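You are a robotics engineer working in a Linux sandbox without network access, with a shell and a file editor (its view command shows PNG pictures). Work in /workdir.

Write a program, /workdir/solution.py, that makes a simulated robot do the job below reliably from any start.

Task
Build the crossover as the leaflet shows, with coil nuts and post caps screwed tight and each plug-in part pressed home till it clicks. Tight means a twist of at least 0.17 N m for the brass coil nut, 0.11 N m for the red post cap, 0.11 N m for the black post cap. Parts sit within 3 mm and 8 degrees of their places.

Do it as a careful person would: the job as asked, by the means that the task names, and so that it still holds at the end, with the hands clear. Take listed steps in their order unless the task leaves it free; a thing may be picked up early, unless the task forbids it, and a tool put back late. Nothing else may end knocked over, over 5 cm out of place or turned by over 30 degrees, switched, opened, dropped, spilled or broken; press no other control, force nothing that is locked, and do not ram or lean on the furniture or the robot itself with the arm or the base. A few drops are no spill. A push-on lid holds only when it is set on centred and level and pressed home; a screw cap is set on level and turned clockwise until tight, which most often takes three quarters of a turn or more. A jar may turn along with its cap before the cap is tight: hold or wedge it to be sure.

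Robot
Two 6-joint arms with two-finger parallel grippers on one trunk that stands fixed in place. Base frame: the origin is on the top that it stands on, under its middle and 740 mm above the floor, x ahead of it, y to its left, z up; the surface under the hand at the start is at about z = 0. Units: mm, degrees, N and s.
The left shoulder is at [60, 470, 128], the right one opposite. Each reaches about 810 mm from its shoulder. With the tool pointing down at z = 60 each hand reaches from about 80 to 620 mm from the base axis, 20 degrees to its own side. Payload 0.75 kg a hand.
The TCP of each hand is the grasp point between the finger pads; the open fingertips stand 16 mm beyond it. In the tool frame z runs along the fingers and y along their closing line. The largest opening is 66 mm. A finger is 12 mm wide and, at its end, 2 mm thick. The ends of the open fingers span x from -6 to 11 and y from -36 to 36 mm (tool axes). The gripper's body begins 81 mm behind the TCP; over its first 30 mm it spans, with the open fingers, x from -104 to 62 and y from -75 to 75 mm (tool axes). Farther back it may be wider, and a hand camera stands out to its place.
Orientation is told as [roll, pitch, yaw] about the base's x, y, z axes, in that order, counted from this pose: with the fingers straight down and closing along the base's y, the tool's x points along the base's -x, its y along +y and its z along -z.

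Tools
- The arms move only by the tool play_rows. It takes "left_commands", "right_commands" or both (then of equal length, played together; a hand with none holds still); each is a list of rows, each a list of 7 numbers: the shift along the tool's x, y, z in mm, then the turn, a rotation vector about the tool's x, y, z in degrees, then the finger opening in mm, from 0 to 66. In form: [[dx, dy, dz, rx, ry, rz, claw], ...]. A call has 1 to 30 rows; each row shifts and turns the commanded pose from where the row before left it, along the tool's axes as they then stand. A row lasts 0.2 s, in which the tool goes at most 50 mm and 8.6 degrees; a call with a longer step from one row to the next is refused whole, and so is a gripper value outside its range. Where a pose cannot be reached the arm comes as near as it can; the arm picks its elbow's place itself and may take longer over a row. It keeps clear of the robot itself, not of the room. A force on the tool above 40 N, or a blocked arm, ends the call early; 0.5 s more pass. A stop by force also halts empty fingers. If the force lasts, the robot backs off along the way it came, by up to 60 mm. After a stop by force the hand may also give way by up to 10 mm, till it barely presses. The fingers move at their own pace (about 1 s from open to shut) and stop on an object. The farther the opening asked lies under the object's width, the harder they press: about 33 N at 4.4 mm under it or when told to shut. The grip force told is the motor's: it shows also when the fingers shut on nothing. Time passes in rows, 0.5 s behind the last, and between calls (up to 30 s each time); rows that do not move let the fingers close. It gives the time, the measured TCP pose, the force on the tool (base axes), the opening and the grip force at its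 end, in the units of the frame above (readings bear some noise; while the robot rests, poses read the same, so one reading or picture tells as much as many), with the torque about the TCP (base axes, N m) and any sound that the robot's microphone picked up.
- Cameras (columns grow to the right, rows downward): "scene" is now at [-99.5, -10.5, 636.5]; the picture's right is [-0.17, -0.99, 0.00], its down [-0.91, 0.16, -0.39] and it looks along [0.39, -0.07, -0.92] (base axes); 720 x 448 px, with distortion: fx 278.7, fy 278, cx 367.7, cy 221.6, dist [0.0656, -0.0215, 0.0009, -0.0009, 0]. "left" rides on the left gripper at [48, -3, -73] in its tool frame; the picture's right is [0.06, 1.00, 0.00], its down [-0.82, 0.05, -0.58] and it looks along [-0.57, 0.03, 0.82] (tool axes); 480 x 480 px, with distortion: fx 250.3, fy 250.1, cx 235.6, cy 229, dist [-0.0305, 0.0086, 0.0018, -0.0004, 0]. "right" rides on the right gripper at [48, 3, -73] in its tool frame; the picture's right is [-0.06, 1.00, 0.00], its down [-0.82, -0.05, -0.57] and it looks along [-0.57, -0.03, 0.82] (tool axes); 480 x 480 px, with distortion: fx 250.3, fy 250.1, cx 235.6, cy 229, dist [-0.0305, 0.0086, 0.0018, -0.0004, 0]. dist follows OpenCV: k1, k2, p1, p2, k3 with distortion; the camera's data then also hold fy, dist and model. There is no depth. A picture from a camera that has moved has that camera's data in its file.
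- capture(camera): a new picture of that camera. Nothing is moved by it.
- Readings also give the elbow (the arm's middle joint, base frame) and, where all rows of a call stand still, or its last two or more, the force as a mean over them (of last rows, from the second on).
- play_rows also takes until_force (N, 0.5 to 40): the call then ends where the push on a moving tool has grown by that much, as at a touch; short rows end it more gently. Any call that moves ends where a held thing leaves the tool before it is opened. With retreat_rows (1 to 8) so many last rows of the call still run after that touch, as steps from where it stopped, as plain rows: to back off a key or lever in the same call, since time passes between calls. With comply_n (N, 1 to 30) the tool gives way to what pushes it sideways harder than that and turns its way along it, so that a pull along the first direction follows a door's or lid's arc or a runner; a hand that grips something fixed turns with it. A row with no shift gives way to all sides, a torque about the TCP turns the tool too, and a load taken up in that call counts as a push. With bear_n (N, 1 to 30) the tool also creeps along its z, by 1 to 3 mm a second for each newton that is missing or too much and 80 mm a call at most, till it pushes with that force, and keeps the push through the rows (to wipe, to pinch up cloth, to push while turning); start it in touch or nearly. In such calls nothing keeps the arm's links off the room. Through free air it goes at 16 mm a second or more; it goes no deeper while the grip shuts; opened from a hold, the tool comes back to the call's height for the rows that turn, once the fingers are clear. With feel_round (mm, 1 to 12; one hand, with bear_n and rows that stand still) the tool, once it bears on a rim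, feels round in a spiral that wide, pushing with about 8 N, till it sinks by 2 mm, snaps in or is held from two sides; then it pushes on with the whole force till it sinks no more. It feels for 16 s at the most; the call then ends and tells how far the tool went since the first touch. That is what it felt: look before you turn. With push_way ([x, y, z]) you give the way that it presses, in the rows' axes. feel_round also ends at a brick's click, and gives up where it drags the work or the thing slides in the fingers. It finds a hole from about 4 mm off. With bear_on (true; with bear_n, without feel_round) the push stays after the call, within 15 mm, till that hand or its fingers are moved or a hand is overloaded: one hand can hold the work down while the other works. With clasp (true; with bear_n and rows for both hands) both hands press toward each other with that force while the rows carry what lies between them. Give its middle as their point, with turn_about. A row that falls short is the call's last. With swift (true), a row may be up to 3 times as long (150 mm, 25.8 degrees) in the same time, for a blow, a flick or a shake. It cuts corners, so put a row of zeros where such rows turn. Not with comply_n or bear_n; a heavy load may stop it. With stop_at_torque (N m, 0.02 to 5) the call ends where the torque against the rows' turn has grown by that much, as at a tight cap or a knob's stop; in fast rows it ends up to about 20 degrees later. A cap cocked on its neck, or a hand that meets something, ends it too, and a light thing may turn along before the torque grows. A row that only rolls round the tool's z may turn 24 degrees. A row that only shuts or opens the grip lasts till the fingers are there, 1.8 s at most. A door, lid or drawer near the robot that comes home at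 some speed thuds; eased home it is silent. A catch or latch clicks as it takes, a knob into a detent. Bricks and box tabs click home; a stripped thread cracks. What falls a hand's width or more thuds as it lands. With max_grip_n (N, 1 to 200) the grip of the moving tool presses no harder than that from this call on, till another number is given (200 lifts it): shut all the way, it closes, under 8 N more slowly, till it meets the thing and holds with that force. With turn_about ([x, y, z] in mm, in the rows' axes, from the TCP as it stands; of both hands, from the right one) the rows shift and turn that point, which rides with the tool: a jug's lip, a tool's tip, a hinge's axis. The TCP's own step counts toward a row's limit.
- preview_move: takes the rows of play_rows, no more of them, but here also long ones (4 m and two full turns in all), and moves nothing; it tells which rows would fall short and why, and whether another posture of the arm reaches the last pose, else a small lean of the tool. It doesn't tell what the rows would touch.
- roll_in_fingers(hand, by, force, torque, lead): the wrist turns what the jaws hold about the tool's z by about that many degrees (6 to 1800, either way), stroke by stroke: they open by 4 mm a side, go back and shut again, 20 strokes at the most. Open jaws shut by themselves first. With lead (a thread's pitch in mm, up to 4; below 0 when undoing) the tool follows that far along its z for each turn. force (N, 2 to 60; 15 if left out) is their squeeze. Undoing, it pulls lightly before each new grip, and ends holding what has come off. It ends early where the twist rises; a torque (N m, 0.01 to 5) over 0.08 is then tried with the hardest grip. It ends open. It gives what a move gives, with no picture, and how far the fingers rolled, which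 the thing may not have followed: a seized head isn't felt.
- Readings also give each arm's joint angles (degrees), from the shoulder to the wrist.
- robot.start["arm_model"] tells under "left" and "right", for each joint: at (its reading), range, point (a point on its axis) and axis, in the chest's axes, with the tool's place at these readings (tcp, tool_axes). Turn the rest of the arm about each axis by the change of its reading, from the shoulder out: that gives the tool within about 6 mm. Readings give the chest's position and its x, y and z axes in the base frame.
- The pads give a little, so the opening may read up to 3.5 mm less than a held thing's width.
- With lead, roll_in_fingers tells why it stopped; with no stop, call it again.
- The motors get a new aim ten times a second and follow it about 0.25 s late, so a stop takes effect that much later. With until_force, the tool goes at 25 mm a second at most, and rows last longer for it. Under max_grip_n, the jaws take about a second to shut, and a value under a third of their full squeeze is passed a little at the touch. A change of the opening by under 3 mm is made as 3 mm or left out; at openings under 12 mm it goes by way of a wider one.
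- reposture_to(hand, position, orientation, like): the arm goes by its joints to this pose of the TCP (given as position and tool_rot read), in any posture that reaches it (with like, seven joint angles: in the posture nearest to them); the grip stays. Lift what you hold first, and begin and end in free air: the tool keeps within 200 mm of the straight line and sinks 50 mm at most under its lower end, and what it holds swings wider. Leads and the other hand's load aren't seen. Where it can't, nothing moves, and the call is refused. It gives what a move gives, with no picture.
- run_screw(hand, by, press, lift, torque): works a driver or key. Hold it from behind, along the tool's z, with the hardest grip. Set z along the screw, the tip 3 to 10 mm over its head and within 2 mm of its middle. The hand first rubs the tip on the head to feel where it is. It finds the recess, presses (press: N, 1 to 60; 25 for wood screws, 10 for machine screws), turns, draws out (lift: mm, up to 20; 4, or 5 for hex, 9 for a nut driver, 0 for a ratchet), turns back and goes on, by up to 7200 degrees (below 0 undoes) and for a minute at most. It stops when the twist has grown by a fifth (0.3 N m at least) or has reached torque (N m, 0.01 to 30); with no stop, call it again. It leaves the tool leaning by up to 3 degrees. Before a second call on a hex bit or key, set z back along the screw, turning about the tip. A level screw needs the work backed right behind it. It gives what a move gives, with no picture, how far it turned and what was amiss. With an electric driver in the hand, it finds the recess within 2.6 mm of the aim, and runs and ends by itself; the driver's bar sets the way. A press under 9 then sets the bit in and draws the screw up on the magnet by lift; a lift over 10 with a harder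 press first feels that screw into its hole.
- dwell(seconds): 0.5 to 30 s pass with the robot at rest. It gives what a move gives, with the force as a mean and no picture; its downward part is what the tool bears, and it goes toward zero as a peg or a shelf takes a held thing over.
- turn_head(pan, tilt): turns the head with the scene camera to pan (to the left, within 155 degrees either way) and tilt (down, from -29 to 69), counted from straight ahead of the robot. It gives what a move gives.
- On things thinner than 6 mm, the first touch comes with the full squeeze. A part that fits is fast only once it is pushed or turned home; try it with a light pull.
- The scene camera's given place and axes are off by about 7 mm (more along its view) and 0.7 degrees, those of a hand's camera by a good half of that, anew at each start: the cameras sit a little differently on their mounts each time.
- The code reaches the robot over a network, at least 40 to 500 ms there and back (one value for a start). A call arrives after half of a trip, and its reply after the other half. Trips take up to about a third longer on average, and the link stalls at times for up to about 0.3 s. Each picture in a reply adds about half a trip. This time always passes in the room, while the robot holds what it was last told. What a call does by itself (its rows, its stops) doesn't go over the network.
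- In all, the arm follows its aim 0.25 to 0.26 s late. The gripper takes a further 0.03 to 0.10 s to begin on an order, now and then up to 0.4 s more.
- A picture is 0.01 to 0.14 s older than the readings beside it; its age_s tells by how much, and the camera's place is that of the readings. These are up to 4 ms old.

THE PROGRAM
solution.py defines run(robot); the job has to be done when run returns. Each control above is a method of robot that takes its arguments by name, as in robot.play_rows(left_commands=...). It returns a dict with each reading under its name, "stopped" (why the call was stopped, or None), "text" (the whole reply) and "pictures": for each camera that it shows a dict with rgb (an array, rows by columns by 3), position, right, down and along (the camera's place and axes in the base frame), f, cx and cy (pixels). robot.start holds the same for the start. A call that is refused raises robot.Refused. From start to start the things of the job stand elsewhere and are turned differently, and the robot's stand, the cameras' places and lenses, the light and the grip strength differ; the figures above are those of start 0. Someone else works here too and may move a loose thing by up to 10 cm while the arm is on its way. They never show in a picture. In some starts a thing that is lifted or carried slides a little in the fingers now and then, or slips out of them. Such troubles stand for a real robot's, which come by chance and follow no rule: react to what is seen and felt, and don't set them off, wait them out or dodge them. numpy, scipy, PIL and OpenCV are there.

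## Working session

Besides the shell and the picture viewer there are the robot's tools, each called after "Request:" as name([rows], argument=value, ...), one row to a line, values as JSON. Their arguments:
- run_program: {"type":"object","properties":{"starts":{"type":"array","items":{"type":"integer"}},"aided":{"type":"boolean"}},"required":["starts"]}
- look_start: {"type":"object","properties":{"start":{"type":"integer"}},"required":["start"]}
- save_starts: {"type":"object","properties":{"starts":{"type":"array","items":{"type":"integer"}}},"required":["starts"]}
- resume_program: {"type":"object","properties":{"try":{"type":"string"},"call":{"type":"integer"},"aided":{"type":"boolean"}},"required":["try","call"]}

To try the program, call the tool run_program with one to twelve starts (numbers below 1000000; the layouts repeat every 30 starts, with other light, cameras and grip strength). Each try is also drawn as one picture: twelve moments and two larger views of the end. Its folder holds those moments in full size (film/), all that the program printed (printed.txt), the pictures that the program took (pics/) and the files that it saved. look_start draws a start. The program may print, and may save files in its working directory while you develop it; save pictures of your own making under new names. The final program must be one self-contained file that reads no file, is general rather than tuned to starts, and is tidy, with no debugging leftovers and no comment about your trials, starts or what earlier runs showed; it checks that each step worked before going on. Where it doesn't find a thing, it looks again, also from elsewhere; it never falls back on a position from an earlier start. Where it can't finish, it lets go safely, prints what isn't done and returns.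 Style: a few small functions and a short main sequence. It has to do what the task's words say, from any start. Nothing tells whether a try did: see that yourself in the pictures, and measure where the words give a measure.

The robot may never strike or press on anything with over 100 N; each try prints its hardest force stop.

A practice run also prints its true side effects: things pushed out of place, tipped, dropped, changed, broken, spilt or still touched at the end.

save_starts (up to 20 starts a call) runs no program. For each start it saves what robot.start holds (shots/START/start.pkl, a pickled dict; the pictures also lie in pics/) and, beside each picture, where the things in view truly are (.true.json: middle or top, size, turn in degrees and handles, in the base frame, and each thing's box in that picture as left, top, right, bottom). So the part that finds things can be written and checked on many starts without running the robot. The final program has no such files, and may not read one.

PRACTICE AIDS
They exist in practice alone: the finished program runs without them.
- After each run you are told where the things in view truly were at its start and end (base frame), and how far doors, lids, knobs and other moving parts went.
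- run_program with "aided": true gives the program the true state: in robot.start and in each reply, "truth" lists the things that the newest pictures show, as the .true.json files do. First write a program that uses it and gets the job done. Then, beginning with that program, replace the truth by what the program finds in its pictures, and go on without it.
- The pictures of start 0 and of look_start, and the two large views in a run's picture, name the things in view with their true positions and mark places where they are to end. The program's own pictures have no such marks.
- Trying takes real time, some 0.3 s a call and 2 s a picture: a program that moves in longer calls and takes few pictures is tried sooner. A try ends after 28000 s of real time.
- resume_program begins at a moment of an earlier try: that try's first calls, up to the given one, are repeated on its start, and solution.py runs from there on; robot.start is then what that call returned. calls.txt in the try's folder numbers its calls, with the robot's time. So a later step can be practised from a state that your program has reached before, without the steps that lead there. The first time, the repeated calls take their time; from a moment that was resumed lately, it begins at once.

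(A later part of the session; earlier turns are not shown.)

```bash
cd /workdir/dev; cat src/60_handling.py
```

```text
# ---------------------------------------------------------------- finding and picking up

def look_outs(bench, first):
    """Takes pictures of a tray, then of the board, then of the other tray. Gives each with its arm."""
    second = bench.other(first)
    for arm, aside in [(first, 270), (first, 70), (second, 70), (second, 270)]:
        park(bench.other(arm))
        arm.opening = 66
        for x, y in [(0, 0), (70, 0), (-70, 0), (0, 80), (0, -80)]:
            target = eased(arm, downward((*bench.board[:2, 3] + (x - 15, arm.sign * (aside + y)), 140), 0, 10))
            if strain(arm, target) == 0:
                travel(arm, target)
                yield arm, arm.look()


def search(bench, part):
    """Gives the arm that sees the loose part stand upright, and the part's frame."""
    sightings = []
    for arm, view in look_outs(bench, bench.right if part.kind == "plug" else bench.left):
        sightings.append((arm, spot_part(view, bench.board, part)))
        if sightings[-1][1].whole > .68:
            break
    arm, fit = max(sightings, key=lambda sighting: sighting[1].whole)
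    if fit.whole < .5:
        raise Trouble(f"the {part.name} was not found")
    floor = min((0, TRAY_FLOOR, BLOCK_TOP, BOARD_TOP), key=lambda height: abs(height - fit.frame[2, 3]))
    return arm, upright(fit.frame, floor)


def choose_hold(bench, arm, part, frame):
    """The hand's pose on the part: upright, or as leant as it takes to reach it, and a plug-in's sockets too."""
    ends, yaw, slack = [raised(frame, 22)], 0, 8
    if part.kind == "plug":
        ends, yaw, slack = ends + [bench.place(part, 22)], 90 + 90 * arm.sign, 0
    return min((downward((0, 0, part.grasp), yaw, lean) for lean in LEANS),
               key=lambda hold: max(slack, *(strain(arm, end @ hold) for end in ends)))


def refit(arm, part, frame, leeway):
    """The part's frame as it is seen now. With no leeway, it is taken on trust."""
    if leeway is None:
        return frame
    starts = [frame @ pose((x, y, 0)) for x, y in [(0, 0), (5, 0), (-5, 0), (0, 5), (0, -5)]]
    fit = fit_part([arm.look()], part, starts, leeway)
    if fit.whole < .48:
        raise Trouble(f"the {part.name} is no longer where it was")
    return fit.frame


def centred(part, held):
    """The jaws centre a part and square it up; only its place and lean along them are left open."""
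    square = pose((held[0, 3], 0, held[2, 3]), (0, np.degrees(np.arctan2(held[0, 2], held[2, 2])), 0))
    yaw = yaw_of(inv(square) @ held)
    return square @ pose(turn=(0, 0, yaw if part.rolls else 180 * round(yaw / 180)))


def gape(part):
    return min(66, part.width + 19)


def holds(arm):
    return arm.opening == 0 and arm.get("finger_gap") > 4


def check_grip(arm, part):
    if not holds(arm) or arm.get("finger_gap") > part.width + 2.5:
        raise Trouble(f"the {part.name} is not in the fingers")


def close_in(arm, part, frame, hold, leeway):
    """Comes on to the part from over its top in stages, with a new look at each, and grips it."""
    frame = refit(arm, part, frame, leeway)
    for height, within in [(part.height + 2, (1.5, 1.5, 3)), (0, (.7, .7, 1))]:
        goal = eased(arm, frame @ raised(hold, height)) if height else frame @ hold
        arm.go(goal, step=12)
        arm.settle(goal, within, 6)
        frame = refit(arm, part, frame, leeway)
    arm.grip(0)
    arm.held, arm.clicked = centred(part, inv(arm.pose()) @ frame), False
    check_grip(arm, part)


def grasp(bench, arm, part, frame):
    park(bench.other(arm))
    hold = choose_hold(bench, arm, part, frame)
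    arm.opening = gape(part)
    travel(arm, eased(arm, frame @ raised(hold, 55)))
    close_in(arm, part, frame, hold, (4, 4, .2, .1, .1, 1.5))


def pick(bench, arm, part, frame):
    grasp(bench, arm, part, frame)
    arm.origin = arm.pose()
    arm.go(raised(arm.pose(), 18), step=5)
    check_grip(arm, part)


def let_go(arm, part):
    arm.relax()
    arm.grip(max(arm.opening, gape(part)))
    arm.origin = None


def withdraw(arm, part):
    """Opens the hand, lifts it clear and unwinds the wrist."""
    let_go(arm, part)
    if arm.pose()[2, 3] < CLEAR + 20:
        arm.go(eased(arm, raised(arm.pose(), 45)), step=12)
    if abs(arm.wound() + arm.sign * 50) > 110:
        arm.roll(-arm.sign * 50 - arm.wound(), 24)


# ---------------------------------------------------------------- carrying and putting down

NUDGES = [(0, 0, 0), (0, 0, 0), (1.5, 0, 2), (-1.5, 0, -2), (0, 0, 0), (0, 1.5, 2), (0, -1.5, -2), (2.8, 0, 0),
          (0, 0, 0), (-2.8, 0, 0), (1.6, 1.6, 4), (-1.6, -1.6, -4), (0, 0, 0), (1.6, -1.6, -4), (-1.6, 1.6, 4)]


def nudged(frame, nudge):
    return frame @ pose((*nudge[:2], 0), (0, 0, nudge[2]))


def follow_slide(view, part, held):
    """The part's pose in the hand: as before, unless it is clearly seen to have slid.

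    A roll is only read high up, away from the shadow and the print that would pass for the edges of the part's base."""
    frame = view.tool @ held
    yaws, roll = ((-10, 0, 10), 6) if part.rolls and frame[2, 3] > BOARD_TOP + 35 else ([0], .1)
    starts = [nudged(raised(frame, -drop), (0, 0, yaw)) for drop in (0, 4, 8, 12) for yaw in yaws]
    stayed = fit_part([view], part, [frame], (.4, .4, .2, .1, .2, .1), (1.5, 1, .8))
    slid = fit_part([view], part, starts, (.8, .3, 3, .2, 3, roll), (3, 2, 1.5, 1, .8))
    seen = centred(part, inv(view.tool) @ slid.frame)
    change = untwist(inv(held) @ seen)
    clearly = slid.whole > 1.2 * stayed.whole and (norm(change[:3]) > 3.5 or abs(change[4]) > 10)
    return seen if slid.whole > .4 and (clearly or part.rolls) else held


def sight(arm, part):
    check_grip(arm, part)
    view = arm.look()
    arm.held = follow_slide(view, part, arm.held)
    return view


def carry(arm, part, frame):
    """Brings the held part over this frame, high enough to clear the others."""
    level = CLEAR + part.grasp + (12 if part.kind == "plug" else 0)
    target = frame @ inv(arm.held)
    travel(arm, above(arm, raised(target, 15), level), level)
    return sight(arm, part)


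def slip_in(arm, goal, depth):
    """Lowers the hand lightly from just above goal. If it does not sink by this depth, lifts it again."""
    arm.settle(raised(goal, 3), (.4, .4, 1.5))
    arm.press(raised(goal, -depth - 1), 3)
    if arm.pose()[2, 3] < goal[2, 3] - depth / 2:
        return True
    arm.relax()
    arm.go(raised(goal, 4), step=4)
    return False


def creep(arm, start, goal):
    """Feels its way down from start to goal. Gives by how many mm something made it stop short."""
    arm.go(start, step=12)
    arm.settle(start, (.5, .5, 2))
    way = goal[:3, 3] - start[:3, 3]
    for gone in np.arange(4, norm(way) + 1, 4):
        arm.press(pose(gone * unit(way)) @ start, 2, step=3)
        left = (goal[:3, 3] - arm.pose()[:3, 3]) @ unit(way)
        if left > norm(way) - gone + 2:
            break
    return left


def set_down(arm, part, goal):
    """Lowers the hand toward goal till the part stands on something, and lets go of it."""
    creep(arm, raised(goal, 16), raised(goal, -12))
    withdraw(arm, part)


def engage(bench, arm, part):
    """Lowers the part till it slips on to its stud or into its sockets."""
    for tries, nudge in enumerate(NUDGES):
        if tries % 4 == 0:
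            bench.see_board(carry(arm, part, bench.place(part, part.touch)))
            arm.go(bench.place(part, part.touch + 6) @ inv(arm.held), step=12)
        bench.see_board(sight(arm, part))
        goal = nudged(bench.place(part, part.touch), nudge) @ inv(arm.held)
        if slip_in(arm, goal, min(6, part.touch - part.rest)):
            return
    raise Trouble(f"the {part.name} does not go on to {part.spot}")


# ---------------------------------------------------------------- fastening

def height_on_spot(bench, arm, part):
    """How high the part is seen to sit on its spot; None if it is not seen there."""
    view = arm.look()
    bench.see_board(view)
    starts = [bench.place(part, height) for height in np.unique(np.linspace(part.seat, part.rest, 4))]
    fit = fit_part([view], part, starts, (.3, .3, 2, .1, .1, .5), (2, 1.5, 1, .8))
    return apply(inv(bench.board), fit.frame[:3, 3])[2] if fit.whole > .42 else None


def slide_home(bench, arm, part):
    goal = bench.place(part, 0) @ inv(arm.held)
    arm.press(goal, 3, step=4)
    if arm.pose()[2, 3] > goal[2, 3] + 5:
        raise Trouble(f"the {part.name} sticks on its stud")


def click_home(bench, arm, part):
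    if norm(arm.held[:3, 3]) > part.grasp + 4.5:
        withdraw(arm, part)
        grasp(bench, arm, part, bench.place(part, part.rest))
    for force in (6, 10, 14, 18, 22, 26):
        if not arm.clicked:
            arm.press(bench.place(part, 0) @ inv(arm.held), force)
    if not arm.clicked:
        raise Trouble(f"the {part.name} did not click")


def regrip(bench, arm, part):
    """Winds the open hand back and takes a new, centred grip. Gives the part's height."""
    let_go(arm, part)
    arm.roll(-160 - arm.wound(), 24)
    height = height_on_spot(bench, arm, part)
    if height is None:
        raise Trouble(f"the {part.name} is not on {part.spot}")
    arm.settle(downward(bench.place(part, height + part.grasp + 1)[:3, 3], yaw_of(arm.pose())), (.7, .7, 1.5), 6)
    arm.grip(0)
    check_grip(arm, part)
    return height


def tighten(arm, part):
    """Turns on in small steps till the wrist feels clearly more twist than the part needs."""
    twists = []
    while len(twists) < 14 and arm.wound() < 168:
        arm.roll(2.5, 2.5)
        twists.append(arm.get("moment")[2])
        if len(twists) > 1 and twists[-1] > part.torque + .14 and twists[-2] > part.torque + .04:
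            return True
    return len(twists) == 14 and min(twists[-4:]) > part.torque + .07


def screw_home(bench, arm, part):
    arm.origin = None
    aslant = abs(arm.held[0, 3]) > 2.5 or abs(arm.held[0, 2]) > .06
    height = regrip(bench, arm, part) if aslant else part.rest
    for _ in range(14):
        angle, nearly_home = 160 - arm.wound(), height - part.seat < 2.2
        if arm.roll(angle, 12 if nearly_home else 22, angle / 360, stop_at_torque=.1):
            if nearly_home and tighten(arm, part):
                return
        height = regrip(bench, arm, part)
    raise Trouble(f"the {part.name} on {part.spot} does not get tight")
```

```bash
cd /workdir/dev; cat src/65_fallen.py src/70_main.py; cat logwrap.py xrec.py xshort.py
```

```text
# ---------------------------------------------------------------- parts that have fallen

HEIGHTS = np.arange(8.0, 64, 6)
LIKELY, SURE = .5, .61
BULK = [(x, y, -81) for x in (-104, 62) for y in (-75, 75)]
TIPS = pose((-3.8, 0, -12))
MEETING = (340, 0, 190)


def examine(bench, arm, part, place):
    """Looks at the place from three sides. Gives how well the part fits there, and its frame."""
    park(bench.other(arm))
    away = place - arm.shoulder
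    targets = [eased(arm, downward((*place[:2], CLEAR + 20), yaw) @ pose((55, 0, 0)))
               for yaw in np.degrees(np.arctan2(away[1], away[0])) + (-60, 0, 60, -30, 30)]
    views = []
    for target in [target for target in targets if strain(arm, target) == 0][:3]:
        travel(arm, target)
        views.append(arm.look())
    places = blobs(views, part, place, 16, HEIGHTS) if len(views) > 1 else []
    return fit_fallen(views, part, places[0]) if len(places) else (0.0, None)


def hunt(bench, part, least):
    """Like search, but for a part that may lie anyhow; None if nothing has this merit.

    It keeps off the leaflet, which stands behind the board."""
    views, middle = [view for _, view in look_outs(bench, bench.left)], bench.board[:2, 3]
    mounted = [bench.place(other, 0)[:2, 3] for other in PARTS[:PARTS.index(part)] if other.spot != part.spot]
    places = [place for place in blobs(views, part, middle, 390, HEIGHTS[::2])
              if 90 < place[0] < middle[0] + 115 and all(norm(place[:2] - taken) > 14 for taken in mounted)]
    found = None
    for place in places[:10]:
        arm = min(bench.left, bench.right, key=lambda each: norm(place - each.shoulder))
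        score, frame = examine(bench, arm, part, place)
        if score > least:
            found, least = (arm, frame), score
        if score > SURE:
            break
    return found


def twins(part, frame):
    """The frames in which the part looks just the same."""
    return [frame @ pose(turn=(0, 0, spin)) for spin in range(0, 360, 180 if part.kind == "plug" else 10)]


def headroom(target):
    """How high the gripper's body stands."""
    return apply(target, BULK)[:, 2].min()


def twistedness(arm, target):
    return unit(target[:3, 3] - arm.shoulder) @ target[:3, 0]


def feasible(arm, target):
    return strain(arm, target) < 3 and headroom(target) > 45 and np.cos(np.radians(arm.solve(target)[5])) > -.95


def side_holds(part):
    """Two families of holds that leave room for the other hand to take the part from the top."""
    def family(place, turns, yaw):
        return [pose(place, turn) @ downward((0, 0, 0), yaw + flip) @ TIPS for turn in turns for flip in (0, 180)]

    middle = PLUG_BASE[:, 2].mean() if part.kind == "plug" else part.height / 2
    across = family((0, 0, middle), [(turn, 0, 0) for turn in range(90, 181, 15)], 90)
    if part.kind == "plug":
        return [across, family((14.5, 0, middle), [(0, turn, 0) for turn in range(90, 136, 15)], 0)]
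    return [across, family((0, 0, middle), [(90, 0, 0)], 0)]


def span(part, frame, hand):
    """Where the part begins and ends along the jaws' line."""
    along = apply(inv(hand) @ frame, hull_of(part))[:, 1]
    return np.array([along.min(), along.max()])


def pinches(arm, part, frame):
    """Upright poses of the hand on a lying part, from all sides; the narrowest first."""
    level = min(frame[:3, :2].T, key=lambda axis: abs(axis[2]))
    hands = [eased(arm, downward(apply(frame, (0, 0, part.height / 2)), yaw))
             for yaw in np.degrees(np.arctan2(level[1], level[0])) + np.arange(0, 360, 45)]
    hands = [hand @ pose((0, span(part, frame, hand).mean(), 0)) @ TIPS for hand in hands if twistedness(arm, hand) < 0]
    return sorted(hands, key=lambda hand: np.ptp(span(part, frame, hand)))


def pick_fallen(arm, part, frame, goal):
    """Picks up a lying part with the hand at goal. Tells whether the fingers had room."""
    start = goal @ pose((0, 0, -60))
    arm.opening = min(66, np.ptp(span(part, frame, goal)) + 10)
    arm.swing(above(arm, start, CLEAR + 30))
    room = creep(arm, start, goal) < 4
    if room:
        arm.grip(0)
        arm.origin, arm.held = arm.pose(), inv(arm.pose()) @ frame
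    arm.relax()
    arm.go(raised(arm.pose(), 18), step=5)
    arm.go(above(arm, arm.pose(), CLEAR + 80))
    if room and not holds(arm):
        raise Trouble(f"the {part.name} is not in the fingers")
    return room


def lay_aside(bench, arm, part):
    """Lays the part down in the open; a plug-in in the emptied left tray, or on the last spot to be filled."""
    place = rest_place(bench, part)[:3, 3]
    if part.kind == "plug":
        place = apply(bench.board, (-262, 0, TRAY_FLOOR - BOARD_TOP) if arm is bench.left else spot(PARTS[-1].spot))
    goal = eased(arm, downward(place + (0, 0, 20), -90 * arm.sign))
    arm.swing(above(arm, goal, CLEAR + 50))
    creep(arm, raised(goal, 28), raised(goal, -12))
    back_away(arm, 66)


def recover(bench, arm, part, frame, attempt):
    """Gets a lying part into the other hand, held from the top. Out of a tight spot it is only laid aside."""
    for family in side_holds(part)[::-1 if attempt % 2 else 1]:
        ways = sorted(((twin, twin @ hold) for twin in twins(part, frame) for hold in family),
                      key=lambda way: 8 * twistedness(arm, way[1]) - headroom(way[1]))
        way = next((way for way in ways if feasible(arm, way[1])), None)
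        if way and pick_fallen(arm, part, *way):
            return hand_over(bench, arm, part)
    if any(feasible(arm, hand) and pick_fallen(arm, part, frame, hand) for hand in pinches(arm, part, frame)):
        lay_aside(bench, arm, part)
    raise Trouble(f"there was no room to take the {part.name} where it lay")


def back_away(arm, opening):
    arm.relax()
    arm.grip(opening)
    arm.origin = None
    arm.go(arm.pose() @ pose((0, 0, -80)), step=12)
    arm.swing(parking(arm))


def hand_over(bench, giver, part):
    """Turns a part that is held from the side or from below toward the other hand, which takes it from the top."""
    taker, lean = bench.other(giver), np.degrees(np.arccos(np.clip(-giver.held[2, 2], -1, 1))) / 2
    offers = [pose(MEETING, (-giver.sign * lean, 0, 0)) @ downward((0, 0, 0), -giver.sign * yaw)
              for yaw in (90, 0, 180, -90)]
    giver.swing(max(offers, key=lambda offer: round((offer @ giver.held)[2, 2], 1)))
    frame = giver.pose() @ giver.held
    hold = choose_hold(bench, taker, part, rest_place(bench, part))
    frame = max(frame, frame @ pose(turn=(0, 0, 180)), key=lambda twin: (twin @ hold)[:3, 0] @ (-1, taker.sign, -1))
    taker.opening = gape(part)
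    taker.swing(frame @ raised(hold, 65))
    try:
        close_in(taker, part, frame, hold, (3, 3, 3, 2, 2, 3) if part.kind == "plug" else None)
    except Trouble:
        back_away(taker, gape(part))
        raise
    taker.origin = rest_place(bench, part) @ inv(taker.held)
    back_away(giver, min(66, giver.get("finger_gap") + 16))
    taker.swing(downward((MEETING[0] - 60, taker.sign * 120, 160), -taker.sign * 60))
    check_grip(taker, part)
    return taker


# ---------------------------------------------------------------- the job

ATTEMPTS = 10
FASTEN = {"coil": slide_home, "thread": screw_home, "plug": click_home}
HANDOVERS = [(-45, -10), (-25, -18), (0, -26), (25, -26)]


def rest_place(bench, part):
    """Where the part can be stood for the time being: a plug-in on its sockets, the others where both hands reach."""
    if part.kind == "plug":
        return bench.place(part, part.rest)
    return min((bench.place(part, 0, where) for where in HANDOVERS),
               key=lambda at: max(strain(arm, raised(at, 65) @ FINGERS_DOWN) for arm in (bench.left, bench.right)))


def fetch(bench, owner, part, attempt):
    """Gets the part into a hand that reaches its spot, and gives that hand's arm."""
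    arm, frame = attempt and hunt(bench, part, LIKELY if attempt % 2 else SURE) or search(bench, part)
    lying = frame[2, 2] < .7
    if lying:
        arm = recover(bench, arm, part, frame, attempt)
    else:
        yaw = 90 if part.kind == "plug" else (0, 0, -45, 45, -80)[attempt % 5]
        pick(bench, arm, part, min(twins(part, frame),
                                   key=lambda twin: 10 * abs(twin[2, 1]) - np.cos(np.radians(yaw_of(twin) - yaw))))
    if part.kind == "plug" or arm is owner and not lying:
        return arm
    frame = rest_place(bench, part)
    carry(arm, part, frame)
    set_down(arm, part, frame @ inv(arm.held))
    pick(bench, owner, part, frame)
    return owner


def inspect(bench, arm, part):
    """Looks at the part's spot from above. Gives the part's height there, or None."""
    arm.opening = gape(part)
    frame = bench.place(part, part.seat)
    travel(arm, eased(arm, raised(frame @ choose_hold(bench, arm, part, frame), 45)))
    return height_on_spot(bench, arm, part)


def free_hands(bench, part):
    """Puts back what a hand still carries, and lifts both hands clear."""
    for arm in (bench.left, bench.right):
        if arm.origin is not None and holds(arm):
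            arm.swing(above(arm, arm.pose(), CLEAR + 50))
            arm.swing(above(arm, arm.origin, CLEAR + 50))
            set_down(arm, part, arm.origin)
        withdraw(arm, part)


def install(bench, part):
    """Puts the part on its spot and makes it fast."""
    owner = bench.left if SPOTS[part.spot][0] < -40 else bench.right
    on_thread = False
    for attempt in range(ATTEMPTS):
        try:
            if attempt:
                free_hands(bench, part)
                bench.refind_board(owner)
            arm, height = owner, inspect(bench, owner, part) if on_thread else None
            on_thread = False
            if height is None:
                arm = fetch(bench, owner, part, attempt)
                engage(bench, arm, part)
            else:
                grasp(bench, arm, part, bench.place(part, height))
            on_thread = part.kind == "thread"
            FASTEN[part.kind](bench, arm, part)
            return carefully(withdraw, arm, part)
        except Trouble as trouble:
            print(f"A step went wrong: {trouble}.")
    carefully(free_hands, bench, part)
    raise Trouble(f"the {part.name} could not be fitted")


def carefully(step, *arguments):
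    """For steps that the job can do without."""
    try:
        step(*arguments)
    except Trouble as trouble:
        print(f"A step went wrong: {trouble}.")


def run(robot):
    arms, todo = (Arm(robot, "left"), Arm(robot, "right")), list(PARTS)
    try:
        bench = Bench(*arms)
        while todo:
            install(bench, todo[0])
            todo.pop(0)
        print("The crossover is built.")
    except (Trouble, robot.Refused) as trouble:
        print(f"Stopped: {trouble}. Not done: " + ", ".join(f"{part.name} on {part.spot}" for part in todo))
    for arm in arms:
        carefully(park, arm)

import pickle, time, functools, traceback, sys
np.set_printoptions(precision=2, suppress=True, linewidth=200)
LOG = []; STAGE=['']; CUR=[None]; ARMS=[]; BENCH=None; TOWORLD=np.eye(4); LAST={}
class Spy:
    def __init__(self, robot):
        self._r = robot; self.start = robot.start; self.Refused = robot.Refused; self.last_truth = robot.start.get("truth"); self.n = 0
    def __getattr__(self, name):
        f = getattr(self._r, name)
        def g(**k):
            r = f(**k); self.n += 1
            if r.get("truth"): self.last_truth = r["truth"]
            if name != "capture":
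                LOG.append(dict(kind=name, n=self.n, args=k, stage='/'.join(STAGE[2:]), reply={a: b for a, b in r.items() if a not in ("pictures", "truth", "text")}))
                x=[l for l in r["text"].split("\n") if l and not l.startswith(("clock", "left_", "right_", "chest", "head", "left joints", "right joints", "stops so far"))]
                if r['stopped'] or x: print(f'[{self.n}]      ** {STAGE[-1]}',x)
            return r
        return g
def savelog(): pickle.dump(LOG, open("log.pkl", "wb"))
def nowtruth(name=None): return [t for t in ROBOT.last_truth or [] if name is None or t['name']==name]
def tfr(t,part):
    c=apply(TOWORLD,t['centre']); z=np.mean(t['foot_top_z'])-part.height/2+(6 if part.kind=='plug' else 0)
    return pose((c[0],c[1],z),(0,0,t['yaw']%180 if part.kind=='plug' else 0))
def vs_truth(part,frame):
    T=nowtruth(part.name)
    if not T or frame is None: return ''
    t=min(T,key=lambda t:norm(tfr(t,part)[:3,3]-frame[:3,3])); f=tfr(t,part); d=frame[:3,3]-f[:3,3]
    return 'err %s'%np.round(d,1)+(' yaw %.0f'%(untwist(frame)[5]-untwist(f)[5]) if part.kind=='plug' else '')+' tilt %s'%t.get('tilt')
def fmt(x):
    if isinstance(x,np.ndarray) and x.shape==(4,4): return str(np.round(untwist(x),1))
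    if isinstance(x,Part): return x.name+'/'+x.spot
    if isinstance(x,Fit): return 'fit %.2f %.2f '%(x.share,x.whole)+fmt(x.frame)
    if isinstance(x,Arm): return x.side[0]
    if isinstance(x,(Bench,View)): return ''
    if isinstance(x,tuple): return ' '.join(map(fmt,x))
    return str(np.round(x,1)) if isinstance(x,(np.ndarray,float)) else str(x)
def traced(f,show=True):
    @functools.wraps(f)
    def g(*a,**k):
        STAGE.append(f.__name__)
        for x in a:
            if isinstance(x,Part): CUR[0]=x
        try:
            if f.__name__=='install': mark(a[1].spot+a[1].kind)
            r=f(*a,**k)
            if show: print(f'[{ROBOT.n}]',' '*len(STAGE),f.__name__,*[fmt(x) for x in a if isinstance(x,(Arm,Part))],'->',fmt(r),*([fmt(a[1].held)] if f.__name__=='grasp' else []))
            return r
        finally: STAGE.pop()
    return g
_look=Arm.look
def look_logged(self):
    v=_look(self)
    LOG.append(dict(kind='view',side=self.side,view={k:x for k,x in v.__dict__.items() if k not in('rgb','open')},tag='/'.join(STAGE[2:]),clock=self.reading['clock'],truth=ROBOT.last_truth,mount=self.mount,
        part=tuple(CUR[0] or ()),n=ROBOT.n,board=BENCH.board if BENCH and hasattr(BENCH,'board') else None,held=self.held))
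    for t in nowtruth():
        if 'tilt' not in t or t['name']=='brass coil nut' or (CUR[0] and t['name']==CUR[0].name and self.get('grip_force')>5): LAST.pop(t['name'],None); continue
        o=LAST.get(t['name'])
        if o and (norm(np.subtract(o['centre'],t['centre']))>2.5 or abs(o['tilt']-t['tilt'])>3): print('      !! MOVED',t['name'],o['centre'],'->',t['centre'],'yaw',o['yaw'],t['yaw'],'tilt',t['tilt'],STAGE[2:])
        LAST[t['name']]=t
    return v
Arm.look=look_logged
_fit_part=fit_part
def fit_part(view,part,starts,*a):
    f=_fit_part(view,part,starts,*a); x=''; view=view[0]
    if STAGE[-1]=='fit_fallen': return f
    if STAGE[-1]=='sight' and len(starts)==1: return f
    elif STAGE[-1]=='sight':
        arm=[m for m in ARMS if m.opening==0][0]; x='slide '+fmt(inv(arm.held)@centred(part,inv(view.tool)@f.frame))+' held '+vs_truth(part,view.tool@arm.held)+' gap %.1f'%view.gap
    else: x=vs_truth(part,f.frame)
    print(f'[{ROBOT.n}]          {STAGE[-1]} whole %.2f'%f.whole,x); LOG.append(dict(kind='fit',stage=STAGE[-1],part=tuple(part),fit=tuple(f),n=ROBOT.n)); return f
_press=Arm.press
def press_logged(self,goal,force,**o):
    r=_press(self,goal,force,**o)
    if STAGE[-1]!='creep': print(f'[{ROBOT.n}]        press {force} off',self.pose()[:3,3]-goal[:3,3],'F',self.get('contact_force'))
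    return r
Arm.press=press_logged
_roll=Arm.roll
def roll_logged(self,angle,rate,*a,**o):
    w=self.wound(); r=_roll(self,angle,rate,*a,**o)
    if self.get('grip_force')>5: print(f'[{ROBOT.n}]        roll {self.wound()-w:.0f} to {self.wound():.0f} p',apply(inv(BENCH.board),self.pose()[:3,3])-spot(CUR[0].spot,CUR[0].grasp),'Mz',self.get('moment')[2],'gap',self.get('finger_gap'),self.get('grip_force'))
    return r
Arm.roll=roll_logged
def mark(tag):
    LOG.append(dict(kind='mark',tag=tag,n=ROBOT.n,arms=[{k:(v.copy() if hasattr(v,'copy') else v) for k,v in a.__dict__.items() if k not in('robot','reading')} for a in ARMS[:2]],world=(BENCH.board,TOWORLD),
        bench={k:v for k,v in BENCH.__dict__.items() if k not in('left','right')},
        readings=[{k:v for k,v in a.reading.items() if k not in('pictures','truth')} for a in ARMS[:2]])); print('MARK',tag,ROBOT.n,'t=%.0f'%max(a.reading['clock'] for a in ARMS))
def restore(run,tag):
    global TOWORLD,BENCH
    m=[e for e in pickle.load(open(f'/workdir/runs/{run}/log.pkl','rb')) if e['kind']=='mark' and e['tag']==tag][0]
    BENCH=Bench.__new__(Bench); BENCH.__dict__.update(m['bench']); TOWORLD=m['world'][1]; ROBOT.n=m['n']
    for d,r in zip(m['arms'],m['readings']):
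        a=Arm.__new__(Arm); a.__dict__.update(d); a.robot=ROBOT; a.reading=r; ARMS.append(a)
    BENCH.left,BENCH.right=ARMS; return BENCH
_bench=Bench.__init__
def bench_logged(self,left,right):
    global BENCH,TOWORLD
    ARMS[:]=left,right; BENCH=self; _bench(self,left,right)
    tb=nowtruth('crossover board') or [t for t in ROBOT.start.get('truth') or [] if t['name']=='crossover board']
    if tb: TOWORLD=self.board@inv(pose((*tb[0]['centre'][:2],BOARD_TOP),(0,0,-90)))
    LOG.append(dict(kind='world',toworld=TOWORLD,board=self.board)); print('board',self.board[:3,3],[a.offsets for a in ARMS])
Bench.__init__=bench_logged
_see=Bench.see_board
def see_logged(self,view):
    b=self.board; f=fit_outline([view], lambda *_: PRINT, self.board, (3, 3, .5, .2, .2, 1)); t=nowtruth('crossover board'); d=untwist(inv(b)@f.frame)[[0,1,2,5]]
    if f.share<.55 or norm(d)>1.2: print('          board %.2f %.2f'%(f.share,f.whole),'moved',d,'vs truth',f.frame[:2,3]-apply(TOWORLD,t[0]['centre'])[:2] if t else '')
    _see(self,view)
Bench.see_board=see_logged
def true_place(part,near):
    T=[t for e in LOG[::-1] if e['kind']=='view' for t in e['truth'] or [] if t['name']==part.name][:1 if 'nut' not in part.name else 6]
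    return min(((apply(TOWORLD,t['centre']),t) for t in T),key=lambda x:norm(x[0]-near)) if T else (np.zeros(3),{})
_examine=examine
_merit=merit; MERIT=[0]
def merit(v,p,f): MERIT[:]=_merit(v,p,f),f.whole; return MERIT[0]
def examine(bench,arm,part,place):
    MERIT[:]=[0]; r=_examine(bench,arm,part,place); MERIT[0]=r[0]; print('        merit',np.array(MERIT),end=''); c,t=true_place(part,place); print('        candidate',place,'off truth',place-c,'tilt',t.get('tilt'),
        *(['centre err',apply(r[1],(0,0,(part.height-(12 if part.kind=='plug' else 0))/2))-c,'tilt %.0f'%np.degrees(np.arccos(min(1,r[1][2,2])))] if r[0]>.5 else [])); return r
TRACE=['hunt','creep','lay_aside','pick_fallen','hand_over','search','grasp','engage','set_down','tighten','install','height_on_spot','calibrate','free_hands','slip_in']
QUIET=['fit_fallen','examine','close_in','carry','sight','regrip','screw_home','click_home','slide_home','let_go','travel','refit','pick','withdraw','inspect']
def begin(robot):
    global ROBOT
    ROBOT=Spy(robot)
    for n in TRACE: globals()[n]=traced(globals()[n])
    for n in QUIET: globals()[n]=traced(globals()[n],False)
    for k in FASTEN: FASTEN[k]=globals()[FASTEN[k].__name__]
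    return ROBOT
_run=run
def run(robot):
    try: _run(begin(robot))
    except BaseException: traceback.print_exc(file=sys.stdout)
    finally: savelog(); print('\n'*3000)
import random
DROP=[None]; ARMED=[0]
_play=Arm.play
def play_drop(self,rows,**o):
    if DROP[0] is not None and self.opening==0:
        k=int(DROP[0]*max(1,len(rows)-3)); w=min(66.,self.get('finger_gap')+14); rows=[r[:6]+[w] if i>=k else r for i,r in enumerate(rows)]; self.opening=w; DROP[0]=None
        print('   dropping at row',k,'of',len(rows))
    return _play(self,rows,**o)
Arm.play=play_drop
_carry=carry
def carry(arm,part,frame):
    if ARMED[0]: ARMED[0]-=1; DROP[0]=random.uniform(.3,1)
    return _carry(arm,part,frame)

import json,glob,os
def layout(robot):
    c=[t['centre'] for t in robot.start['truth'] if t['name'] in ('grey parts tray','crossover leaflet','blue parts tray','crossover board')]
    def d(n):
        T=[t['centre'] for t in pickle.load(open(f'/workdir/dev/layouts.pkl','rb'))[n]]
        return sum(min(norm(np.subtract(a,b)) for b in T) for a in c)
    return min(range(30),key=d)
def flip(bench,part):
    """own test: turn the part over and stand it on the board"""
    arm,frame=search(bench,part); pick(bench,arm,part,frame); arm.go(above(arm,arm.pose(),160))
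    arm.held=arm.held@pose((0,0,part.height),(180,0,0))@pose(turn=(0,0,90))
    arm=hand_over(bench,arm,part); frame=rest_place(bench,part); carry(arm,part,frame); set_down(arm,part,frame@inv(arm.held)); print('FLIPPED',nowtruth(part.name))
_search=search; SKIP=[0]
def search(bench,part):
    if SKIP[0] and 'nut' in part.name: SKIP[0]=0; return bench.left,rest_place(bench,part)
    if SKIP[0]: SKIP[0]=0; raise Trouble('(test) go on to hunt')
    return _search(bench,part)
def _run(robot):
    left,right=Arm(robot,'left'),Arm(robot,'right'); bench=Bench(left,right); random.seed(int(abs(left.get('position')[0]*10)))
    for what,i in PLANS[layout(robot)]:
        print('TEST',what,PARTS[i].name)
        try:
            if what=='flip': flip(bench,PARTS[i]); SKIP[0]=1
            if what=='drop': ARMED[0]=1
            install(bench,PARTS[i])
        except Trouble as t: print('TROUBLE',t)
def narrow(bench,part):
    """own test: stand a plug-in on its narrow end on the board"""
    arm,frame=search(bench,part); pick(bench,arm,part,frame); arm.go(above(arm,arm.pose(),160))
    goal=downward(apply(bench.board,(60,-20,0))+(0,0,62),90,-62)
    goal=min((downward(goal[:3,3],y,-62) for y in (90,-90)),key=lambda g:-headroom(g)+5*strain(arm,g))
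    arm.swing(raised(goal,70)); creep(arm,raised(goal,10),raised(goal,-50)); back_away(arm,40); print('NARROW',nowtruth(part.name))
def _run(robot):
    left,right=Arm(robot,'left'),Arm(robot,'right'); bench=Bench(left,right); random.seed(int(abs(left.get('position')[0]*10)))
    for what,i in PLANS[layout(robot)]:
        print('TEST',what,PARTS[i].name)
        try:
            if what=='flip': flip(bench,PARTS[i]); SKIP[0]=1
            if what=='narrow': narrow(bench,PARTS[i]); SKIP[0]=1
            if what=='drop': ARMED[0]=1
            install(bench,PARTS[i])
        except Trouble as t: print('TROUBLE',t)
ATTEMPTS=5
PLANS={10:[('plain',0),('flip',2),('drop',5)],11:[('narrow',7),('drop',8)],13:[('drop',1),('drop',3),('drop',9)],14:[('drop',4),('drop',5),('narrow',9)],16:[('drop',1),('drop',10)],25:[('drop',4),('drop',11)]}
```

```bash
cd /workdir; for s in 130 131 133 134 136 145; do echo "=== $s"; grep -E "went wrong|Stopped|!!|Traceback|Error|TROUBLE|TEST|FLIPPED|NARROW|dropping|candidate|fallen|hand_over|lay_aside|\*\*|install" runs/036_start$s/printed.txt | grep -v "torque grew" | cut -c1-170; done
```

```text
=== 130
TEST plain large coil
[53]    install large coil/L1 -> None
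TEST flip brass coil nut
[79]    hand_over l brass coil nut/L1 -> r
FLIPPED [{'name': 'brass coil nut', 'centre': [271.0, 50.0, 29.0], 'size': [25.0, 24.0, 13.0], 'yaw': 180.0, 'tilt': 180, 'foot_top_z': [22.0, 35.0]}, {'name': 'brass coi
A step went wrong: the brass coil nut on L1 does not get tight.
A step went wrong: the brass coil nut on L1 does not get tight.
A step went wrong: the brass coil nut on L1 does not get tight.
A step went wrong: the brass coil nut on L1 does not get tight.
A step went wrong: the brass coil nut on L1 does not get tight.
TROUBLE the brass coil nut could not be fitted
TEST drop black post cap
   dropping at row 5 of 17
A step went wrong: the black post cap is not in the fingers.
      !! MOVED black post cap [235.0, 337.0, 15.0] -> [238.0, 325.0, 15.0] yaw -90.0 -90.0 tilt 0 []
        merit [0.76 0.76]        candidate [242.27 327.46   8.  ] off truth [ 0.56  1.58 -7.  ] tilt 0 centre err [-0.13 -0.85  0.38] tilt 0
[802]    install black post cap/IN- -> None
=== 131
TEST narrow red capacitor
NARROW [{'name': 'red capacitor', 'centre': [272.0, -49.0, 39.0], 'size': [34.0, 16.0, 50.0], 'yaw': 91.0, 'tilt': 93, 'foot_top_z': [21.0, 57.0]}]
A step went wrong: (test) go on to hunt.
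      !! MOVED red capacitor [232.0, -276.0, 32.0] -> [272.0, -49.0, 39.0] yaw -94.0 91.0 tilt 93 []
        merit [0.83 0.83]        candidate [272.53 -67.47  56.  ] off truth [ -1.68 -12.48  17.  ] tilt 93 centre err [-0.21  0.64  0.41] tilt 93
[142]     pick_fallen r red capacitor/C2 -> True
      !! MOVED red capacitor [272.0, -49.0, 39.0] -> [338.0, 27.0, 171.0] yaw 91.0 90.0 tilt 46 ['hand_over', 'close_in', 'refit']
[160]     hand_over r red capacitor/C2 -> l
[168]      ** click_home ['heard: snap']
[171]    install red capacitor/C2 -> None
TEST drop yellow capacitor
   dropping at row 8 of 19
A step went wrong: the yellow capacitor is not in the fingers.
      !! MOVED yellow capacitor [294.0, -281.0, 27.0] -> [218.0, -156.0, 21.0] yaw -94.0 20.0 tilt 88 []
        merit [0.72 0.72]        candidate [ 214.58 -151.45   20.  ] off truth [-5.64 10.54 -1.  ] tilt 88 centre err [-0.48  0.11  1.18] tilt 94
[262]     pick_fallen r yellow capacitor/C3 -> True
      !! MOVED yellow capacitor [218.0, -156.0, 21.0] -> [334.0, 11.0, 186.0] yaw 20.0 -1.0 tilt 39 ['hand_over', 'close_in', 'refit']
[283]     hand_over r yellow capacitor/C3 -> l
[292]      ** click_home ['heard: snap']
[295]    install yellow capacitor/C3 -> None
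=== 133
TEST drop small coil
   dropping at row 6 of 15
A step went wrong: the small coil is not in the fingers.
      !! MOVED small coil [345.0, 240.0, 15.0] -> [323.0, 181.0, 19.0] yaw -92.0 -92.0 tilt 30 []
        merit [0.41 0.41]        candidate [348.39 318.27   8.  ] off truth [ 20.67 140.21 -11.  ] tilt 30
        merit [0.77 0.77]        candidate [332.39 180.27   8.  ] off truth [  4.67   2.21 -11.  ] tilt 30 centre err [-0.74  0.17  1.17] tilt 31
[161]    install small coil/L2 -> None
TEST drop brass coil nut
   dropping at row 9 of 15
A step went wrong: the brass coil nut is not in the fingers.
        merit [0.65 0.65]        candidate [282.77 327.77   8.  ] off truth [ 2.05  2.72 -4.  ] tilt 0 centre err [-1.23 -0.88 -0.03] tilt 0
[349]    install brass coil nut/L2 -> None
TEST drop white resistor
   dropping at row 8 of 16
A step went wrong: the white resistor is not in the fingers.
      !! MOVED white resistor [341.0, -227.0, 25.0] -> [309.0, -131.0, 8.0] yaw -96.0 -92.0 tilt 90 []
        merit [0.66 0.66]        candidate [ 303.99 -129.16    8.  ] off truth [-9.73  4.79  0.  ] tilt 90 centre err [1.07 0.72 0.58] tilt 92
[439]     pick_fallen r white resistor/R1 -> False
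[463]     pick_fallen r white resistor/R1 -> False
[486]     pick_fallen r white resistor/R1 -> True
[508]     lay_aside r white resistor/R1 -> None
A step went wrong: there was no room to take the white resistor where it lay.
      !! MOVED white resistor [309.0, -131.0, 8.0] -> [242.0, -69.0, 30.0] yaw -92.0 -91.0 tilt 90 []
        merit [0.81 0.81]        candidate [234.7  -66.52  32.  ] off truth [-12.02   5.42   2.  ] tilt 90 centre err [0.43 0.86 0.52] tilt 89
[591]     pick_fallen r white resistor/R1 -> True
      !! MOVED white resistor [242.0, -69.0, 30.0] -> [334.0, 10.0, 181.0] yaw -91.0 -179.0 tilt 46 ['hand_over', 'close_in', 'refit']
[607]     hand_over r white resistor/R1 -> l
[624]      ** click_home ['heard: snap']
[627]    install white resistor/R1 -> None
=== 134
TEST drop red post cap
   dropping at row 5 of 12
A step went wrong: the red post cap is not in the fingers.
      !! MOVED red post cap [276.0, 194.0, 15.0] -> [280.0, 183.0, 15.0] yaw -84.0 -63.0 tilt 0 []
        merit [0.74 0.74]        candidate [273.33 184.64  20.  ] off truth [-0.06 -0.03  5.  ] tilt 0 centre err [-0.69 -0.36  0.05] tilt 0
[138]    install red post cap/IN+ -> None
TEST drop black post cap
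   dropping at row 8 of 17
A step went wrong: the black post cap is not in the fingers.
      !! MOVED black post cap [267.0, 274.0, 15.0] -> [279.0, 166.0, 15.0] yaw -84.0 -77.0 tilt 0 []
        merit [0.7 0.7]        candidate [273.52 170.86   8.  ] off truth [ 1.13  3.19 -7.  ] tilt 0 centre err [-0.17 -0.33  0.11] tilt 0
[253]    install black post cap/IN- -> None
TEST narrow white resistor
NARROW [{'name': 'white resistor', 'centre': [320.0, -88.0, 39.0], 'size': [34.0, 16.0, 35.0], 'yaw': 89.0, 'tilt': 90, 'foot_top_z': [22.0, 56.0]}]
A step went wrong: (test) go on to hunt.
      !! MOVED white resistor [408.0, -267.0, 25.0] -> [320.0, -88.0, 39.0] yaw -94.0 89.0 tilt 90 []
        merit [0.8 0.8]        candidate [313.59 -97.59  56.  ] off truth [  0.2  -11.26  17.  ] tilt 90 centre err [0.47 0.82 0.31] tilt 91
[370]     pick_fallen r white resistor/R1 -> True
      !! MOVED white resistor [320.0, -88.0, 39.0] -> [348.0, 18.0, 166.0] yaw 89.0 91.0 tilt 46 ['hand_over', 'close_in', 'refit']
[385]     hand_over r white resistor/R1 -> l
[398]      ** click_home ['heard: snap']
[401]    install white resistor/R1 -> None
=== 136
TEST drop small coil
   dropping at row 12 of 16
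A step went wrong: the small coil is not in the fingers.
      !! MOVED small coil [400.0, 239.0, 15.0] -> [319.0, 35.0, 32.0] yaw -90.0 -90.0 tilt 0 []
        merit [0.5 0.5]        candidate [384.08 314.82   8.  ] off truth [ 75.18 287.93 -24.  ] tilt 0 centre err [ 78.77 293.36  -1.88] tilt 159
        merit [0.82 0.82]        candidate [310.08  26.82  20.  ] off truth [  1.18  -0.07 -12.  ] tilt 0 centre err [-0.03  0.21  0.68] tilt 0
[151]    install small coil/L2 -> None
TEST drop green resistor
   dropping at row 7 of 15
A step went wrong: the green resistor is not in the fingers.
      !! MOVED green resistor [266.0, -201.0, 24.0] -> [246.0, -153.0, 21.0] yaw -93.0 -80.0 tilt 102 []
        merit [0.8 0.8]        candidate [ 222.12 -161.34   20.  ] off truth [-13.78  -0.23  -1.  ] tilt 102 centre err [-0.37 -0.53  1.45] tilt 106
[236]     pick_fallen r green resistor/R2 -> False
[260]     pick_fallen r green resistor/R2 -> True
[277]     lay_aside r green resistor/R2 -> None
A step went wrong: there was no room to take the green resistor where it lay.
      !! MOVED green resistor [246.0, -153.0, 21.0] -> [290.0, -67.0, 31.0] yaw -80.0 -91.0 tilt 109 []
        merit [0.72 0.72]        candidate [266.11 -79.3   32.  ] off truth [-13.79  -4.19   1.  ] tilt 109 centre err [-0.51 -0.23  1.58] tilt 112
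[356]     pick_fallen r green resistor/R2 -> True
      !! MOVED green resistor [290.0, -67.0, 31.0] -> [352.0, 21.0, 178.0] yaw -91.0 178.0 tilt 47 ['hand_over', 'close_in', 'refit']
[375]     hand_over r green resistor/R2 -> l
[405]      ** click_home ['heard: snap']
[408]    install green resistor/R2 -> None
=== 145
TEST drop red post cap
   dropping at row 4 of 12
A step went wrong: the red post cap is not in the fingers.
      !! MOVED red post cap [193.0, 250.0, 15.0] -> [192.0, 220.0, 15.0] yaw -86.0 -10.0 tilt 90 []
        merit [0.68 0.68]        candidate [199.84 209.57  20.  ] off truth [ 0.36 -0.9   5.  ] tilt 90 centre err [0.09 0.72 2.3 ] tilt 90
[122]     pick_fallen l red post cap/IN+ -> True
[138]      ** close_in ['stopped in row 5 (right hand): the arm was blocked (hand on the other arm); the commanded pose is now the measured one']
A step went wrong: stopped in row 5 (right hand): the arm was blocked (hand on the other arm); the commanded pose is now the measured one.
      !! MOVED red post cap [192.0, 220.0, 15.0] -> [191.0, 224.0, 15.0] yaw -10.0 -9.0 tilt 90 []
        merit [0.67 0.67]        candidate [199.76 213.51  20.  ] off truth [ 1.29 -0.96  5.  ] tilt 90 centre err [0.69 0.44 1.53] tilt 90
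[235]     pick_fallen l red post cap/IN+ -> True
[252]     hand_over l red post cap/IN+ -> r
[316]    install red post cap/IN+ -> None
TEST drop orange fuse
   dropping at row 6 of 13
A step went wrong: the orange fuse is not in the fingers.
      !! MOVED orange fuse [219.0, -195.0, 27.0] -> [148.0, -122.0, 10.0] yaw -90.0 -148.0 tilt 65 []
        merit [0.76 0.76]        candidate [ 159.69 -143.1     8.  ] off truth [  4.22 -11.57  -2.  ] tilt 65 centre err [0.43 0.03 0.19] tilt 62
[403]     pick_fallen r orange fuse/F1 -> False
[425]     pick_fallen r orange fuse/F1 -> False
[449]     pick_fallen r orange fuse/F1 -> True
[467]     lay_aside r orange fuse/F1 -> None
A step went wrong: there was no room to take the orange fuse where it lay.
      !! MOVED orange fuse [148.0, -122.0, 10.0] -> [188.0, -67.0, 30.0] yaw -148.0 -135.0 tilt 90 []
        merit [0.8 0.8]        candidate [202.19 -86.5   32.  ] off truth [ 6.72 -9.97  2.  ] tilt 90 centre err [ 0.14 -0.84  0.83] tilt 91
[544]     pick_fallen r orange fuse/F1 -> True
      !! MOVED orange fuse [188.0, -67.0, 30.0] -> [331.0, 20.0, 194.0] yaw -135.0 1.0 tilt 43 ['hand_over', 'close_in', 'refit']
[563]     hand_over r orange fuse/F1 -> l
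[584]      ** click_home ['stopped in row 6 (left hand): the force on the tool passed its limit at 43 N (the readings are from after the stop); the commanded pose is now 
A step went wrong: stopped in row 6 (left hand): the force on the tool passed its limit at 43 N (the readings are from after the stop); the commanded pose is now the meas
        merit [0.51 0.51]        candidate [324.2  240.06   8.  ] off truth [127.72 316.59 -34.  ] tilt 0 centre err [135.83 317.93 -22.54] tilt 117
        merit [0.54 0.56]        candidate [344.2  334.06  32.  ] off truth [147.72 410.59 -10.  ] tilt 0 centre err [157.68 407.04 -18.23] tilt 50
        merit [0.55 0.55]        candidate [336.2  346.06  32.  ] off truth [139.72 422.59 -10.  ] tilt 0 centre err [147.08 414.36 -24.07] tilt 10
        merit [0.51 0.53]        candidate [314.2  326.06   8.  ] off truth [117.72 402.59 -34.  ] tilt 0 centre err [122.36 410.24  -2.5 ] tilt 143
        merit [0.54 0.54]        candidate [316.2  316.06  32.  ] off truth [119.72 392.59 -10.  ] tilt 0 centre err [124.7  404.63  -3.43] tilt 143
        merit [0.76 0.76]        candidate [196.2  -77.94  56.  ] off truth [-0.28 -1.41 14.  ] tilt 0 centre err [ 0.59  0.02 -0.67] tilt 0
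[715]      ** click_home ['heard: snap']
[718]    install orange fuse/F1 -> None
```

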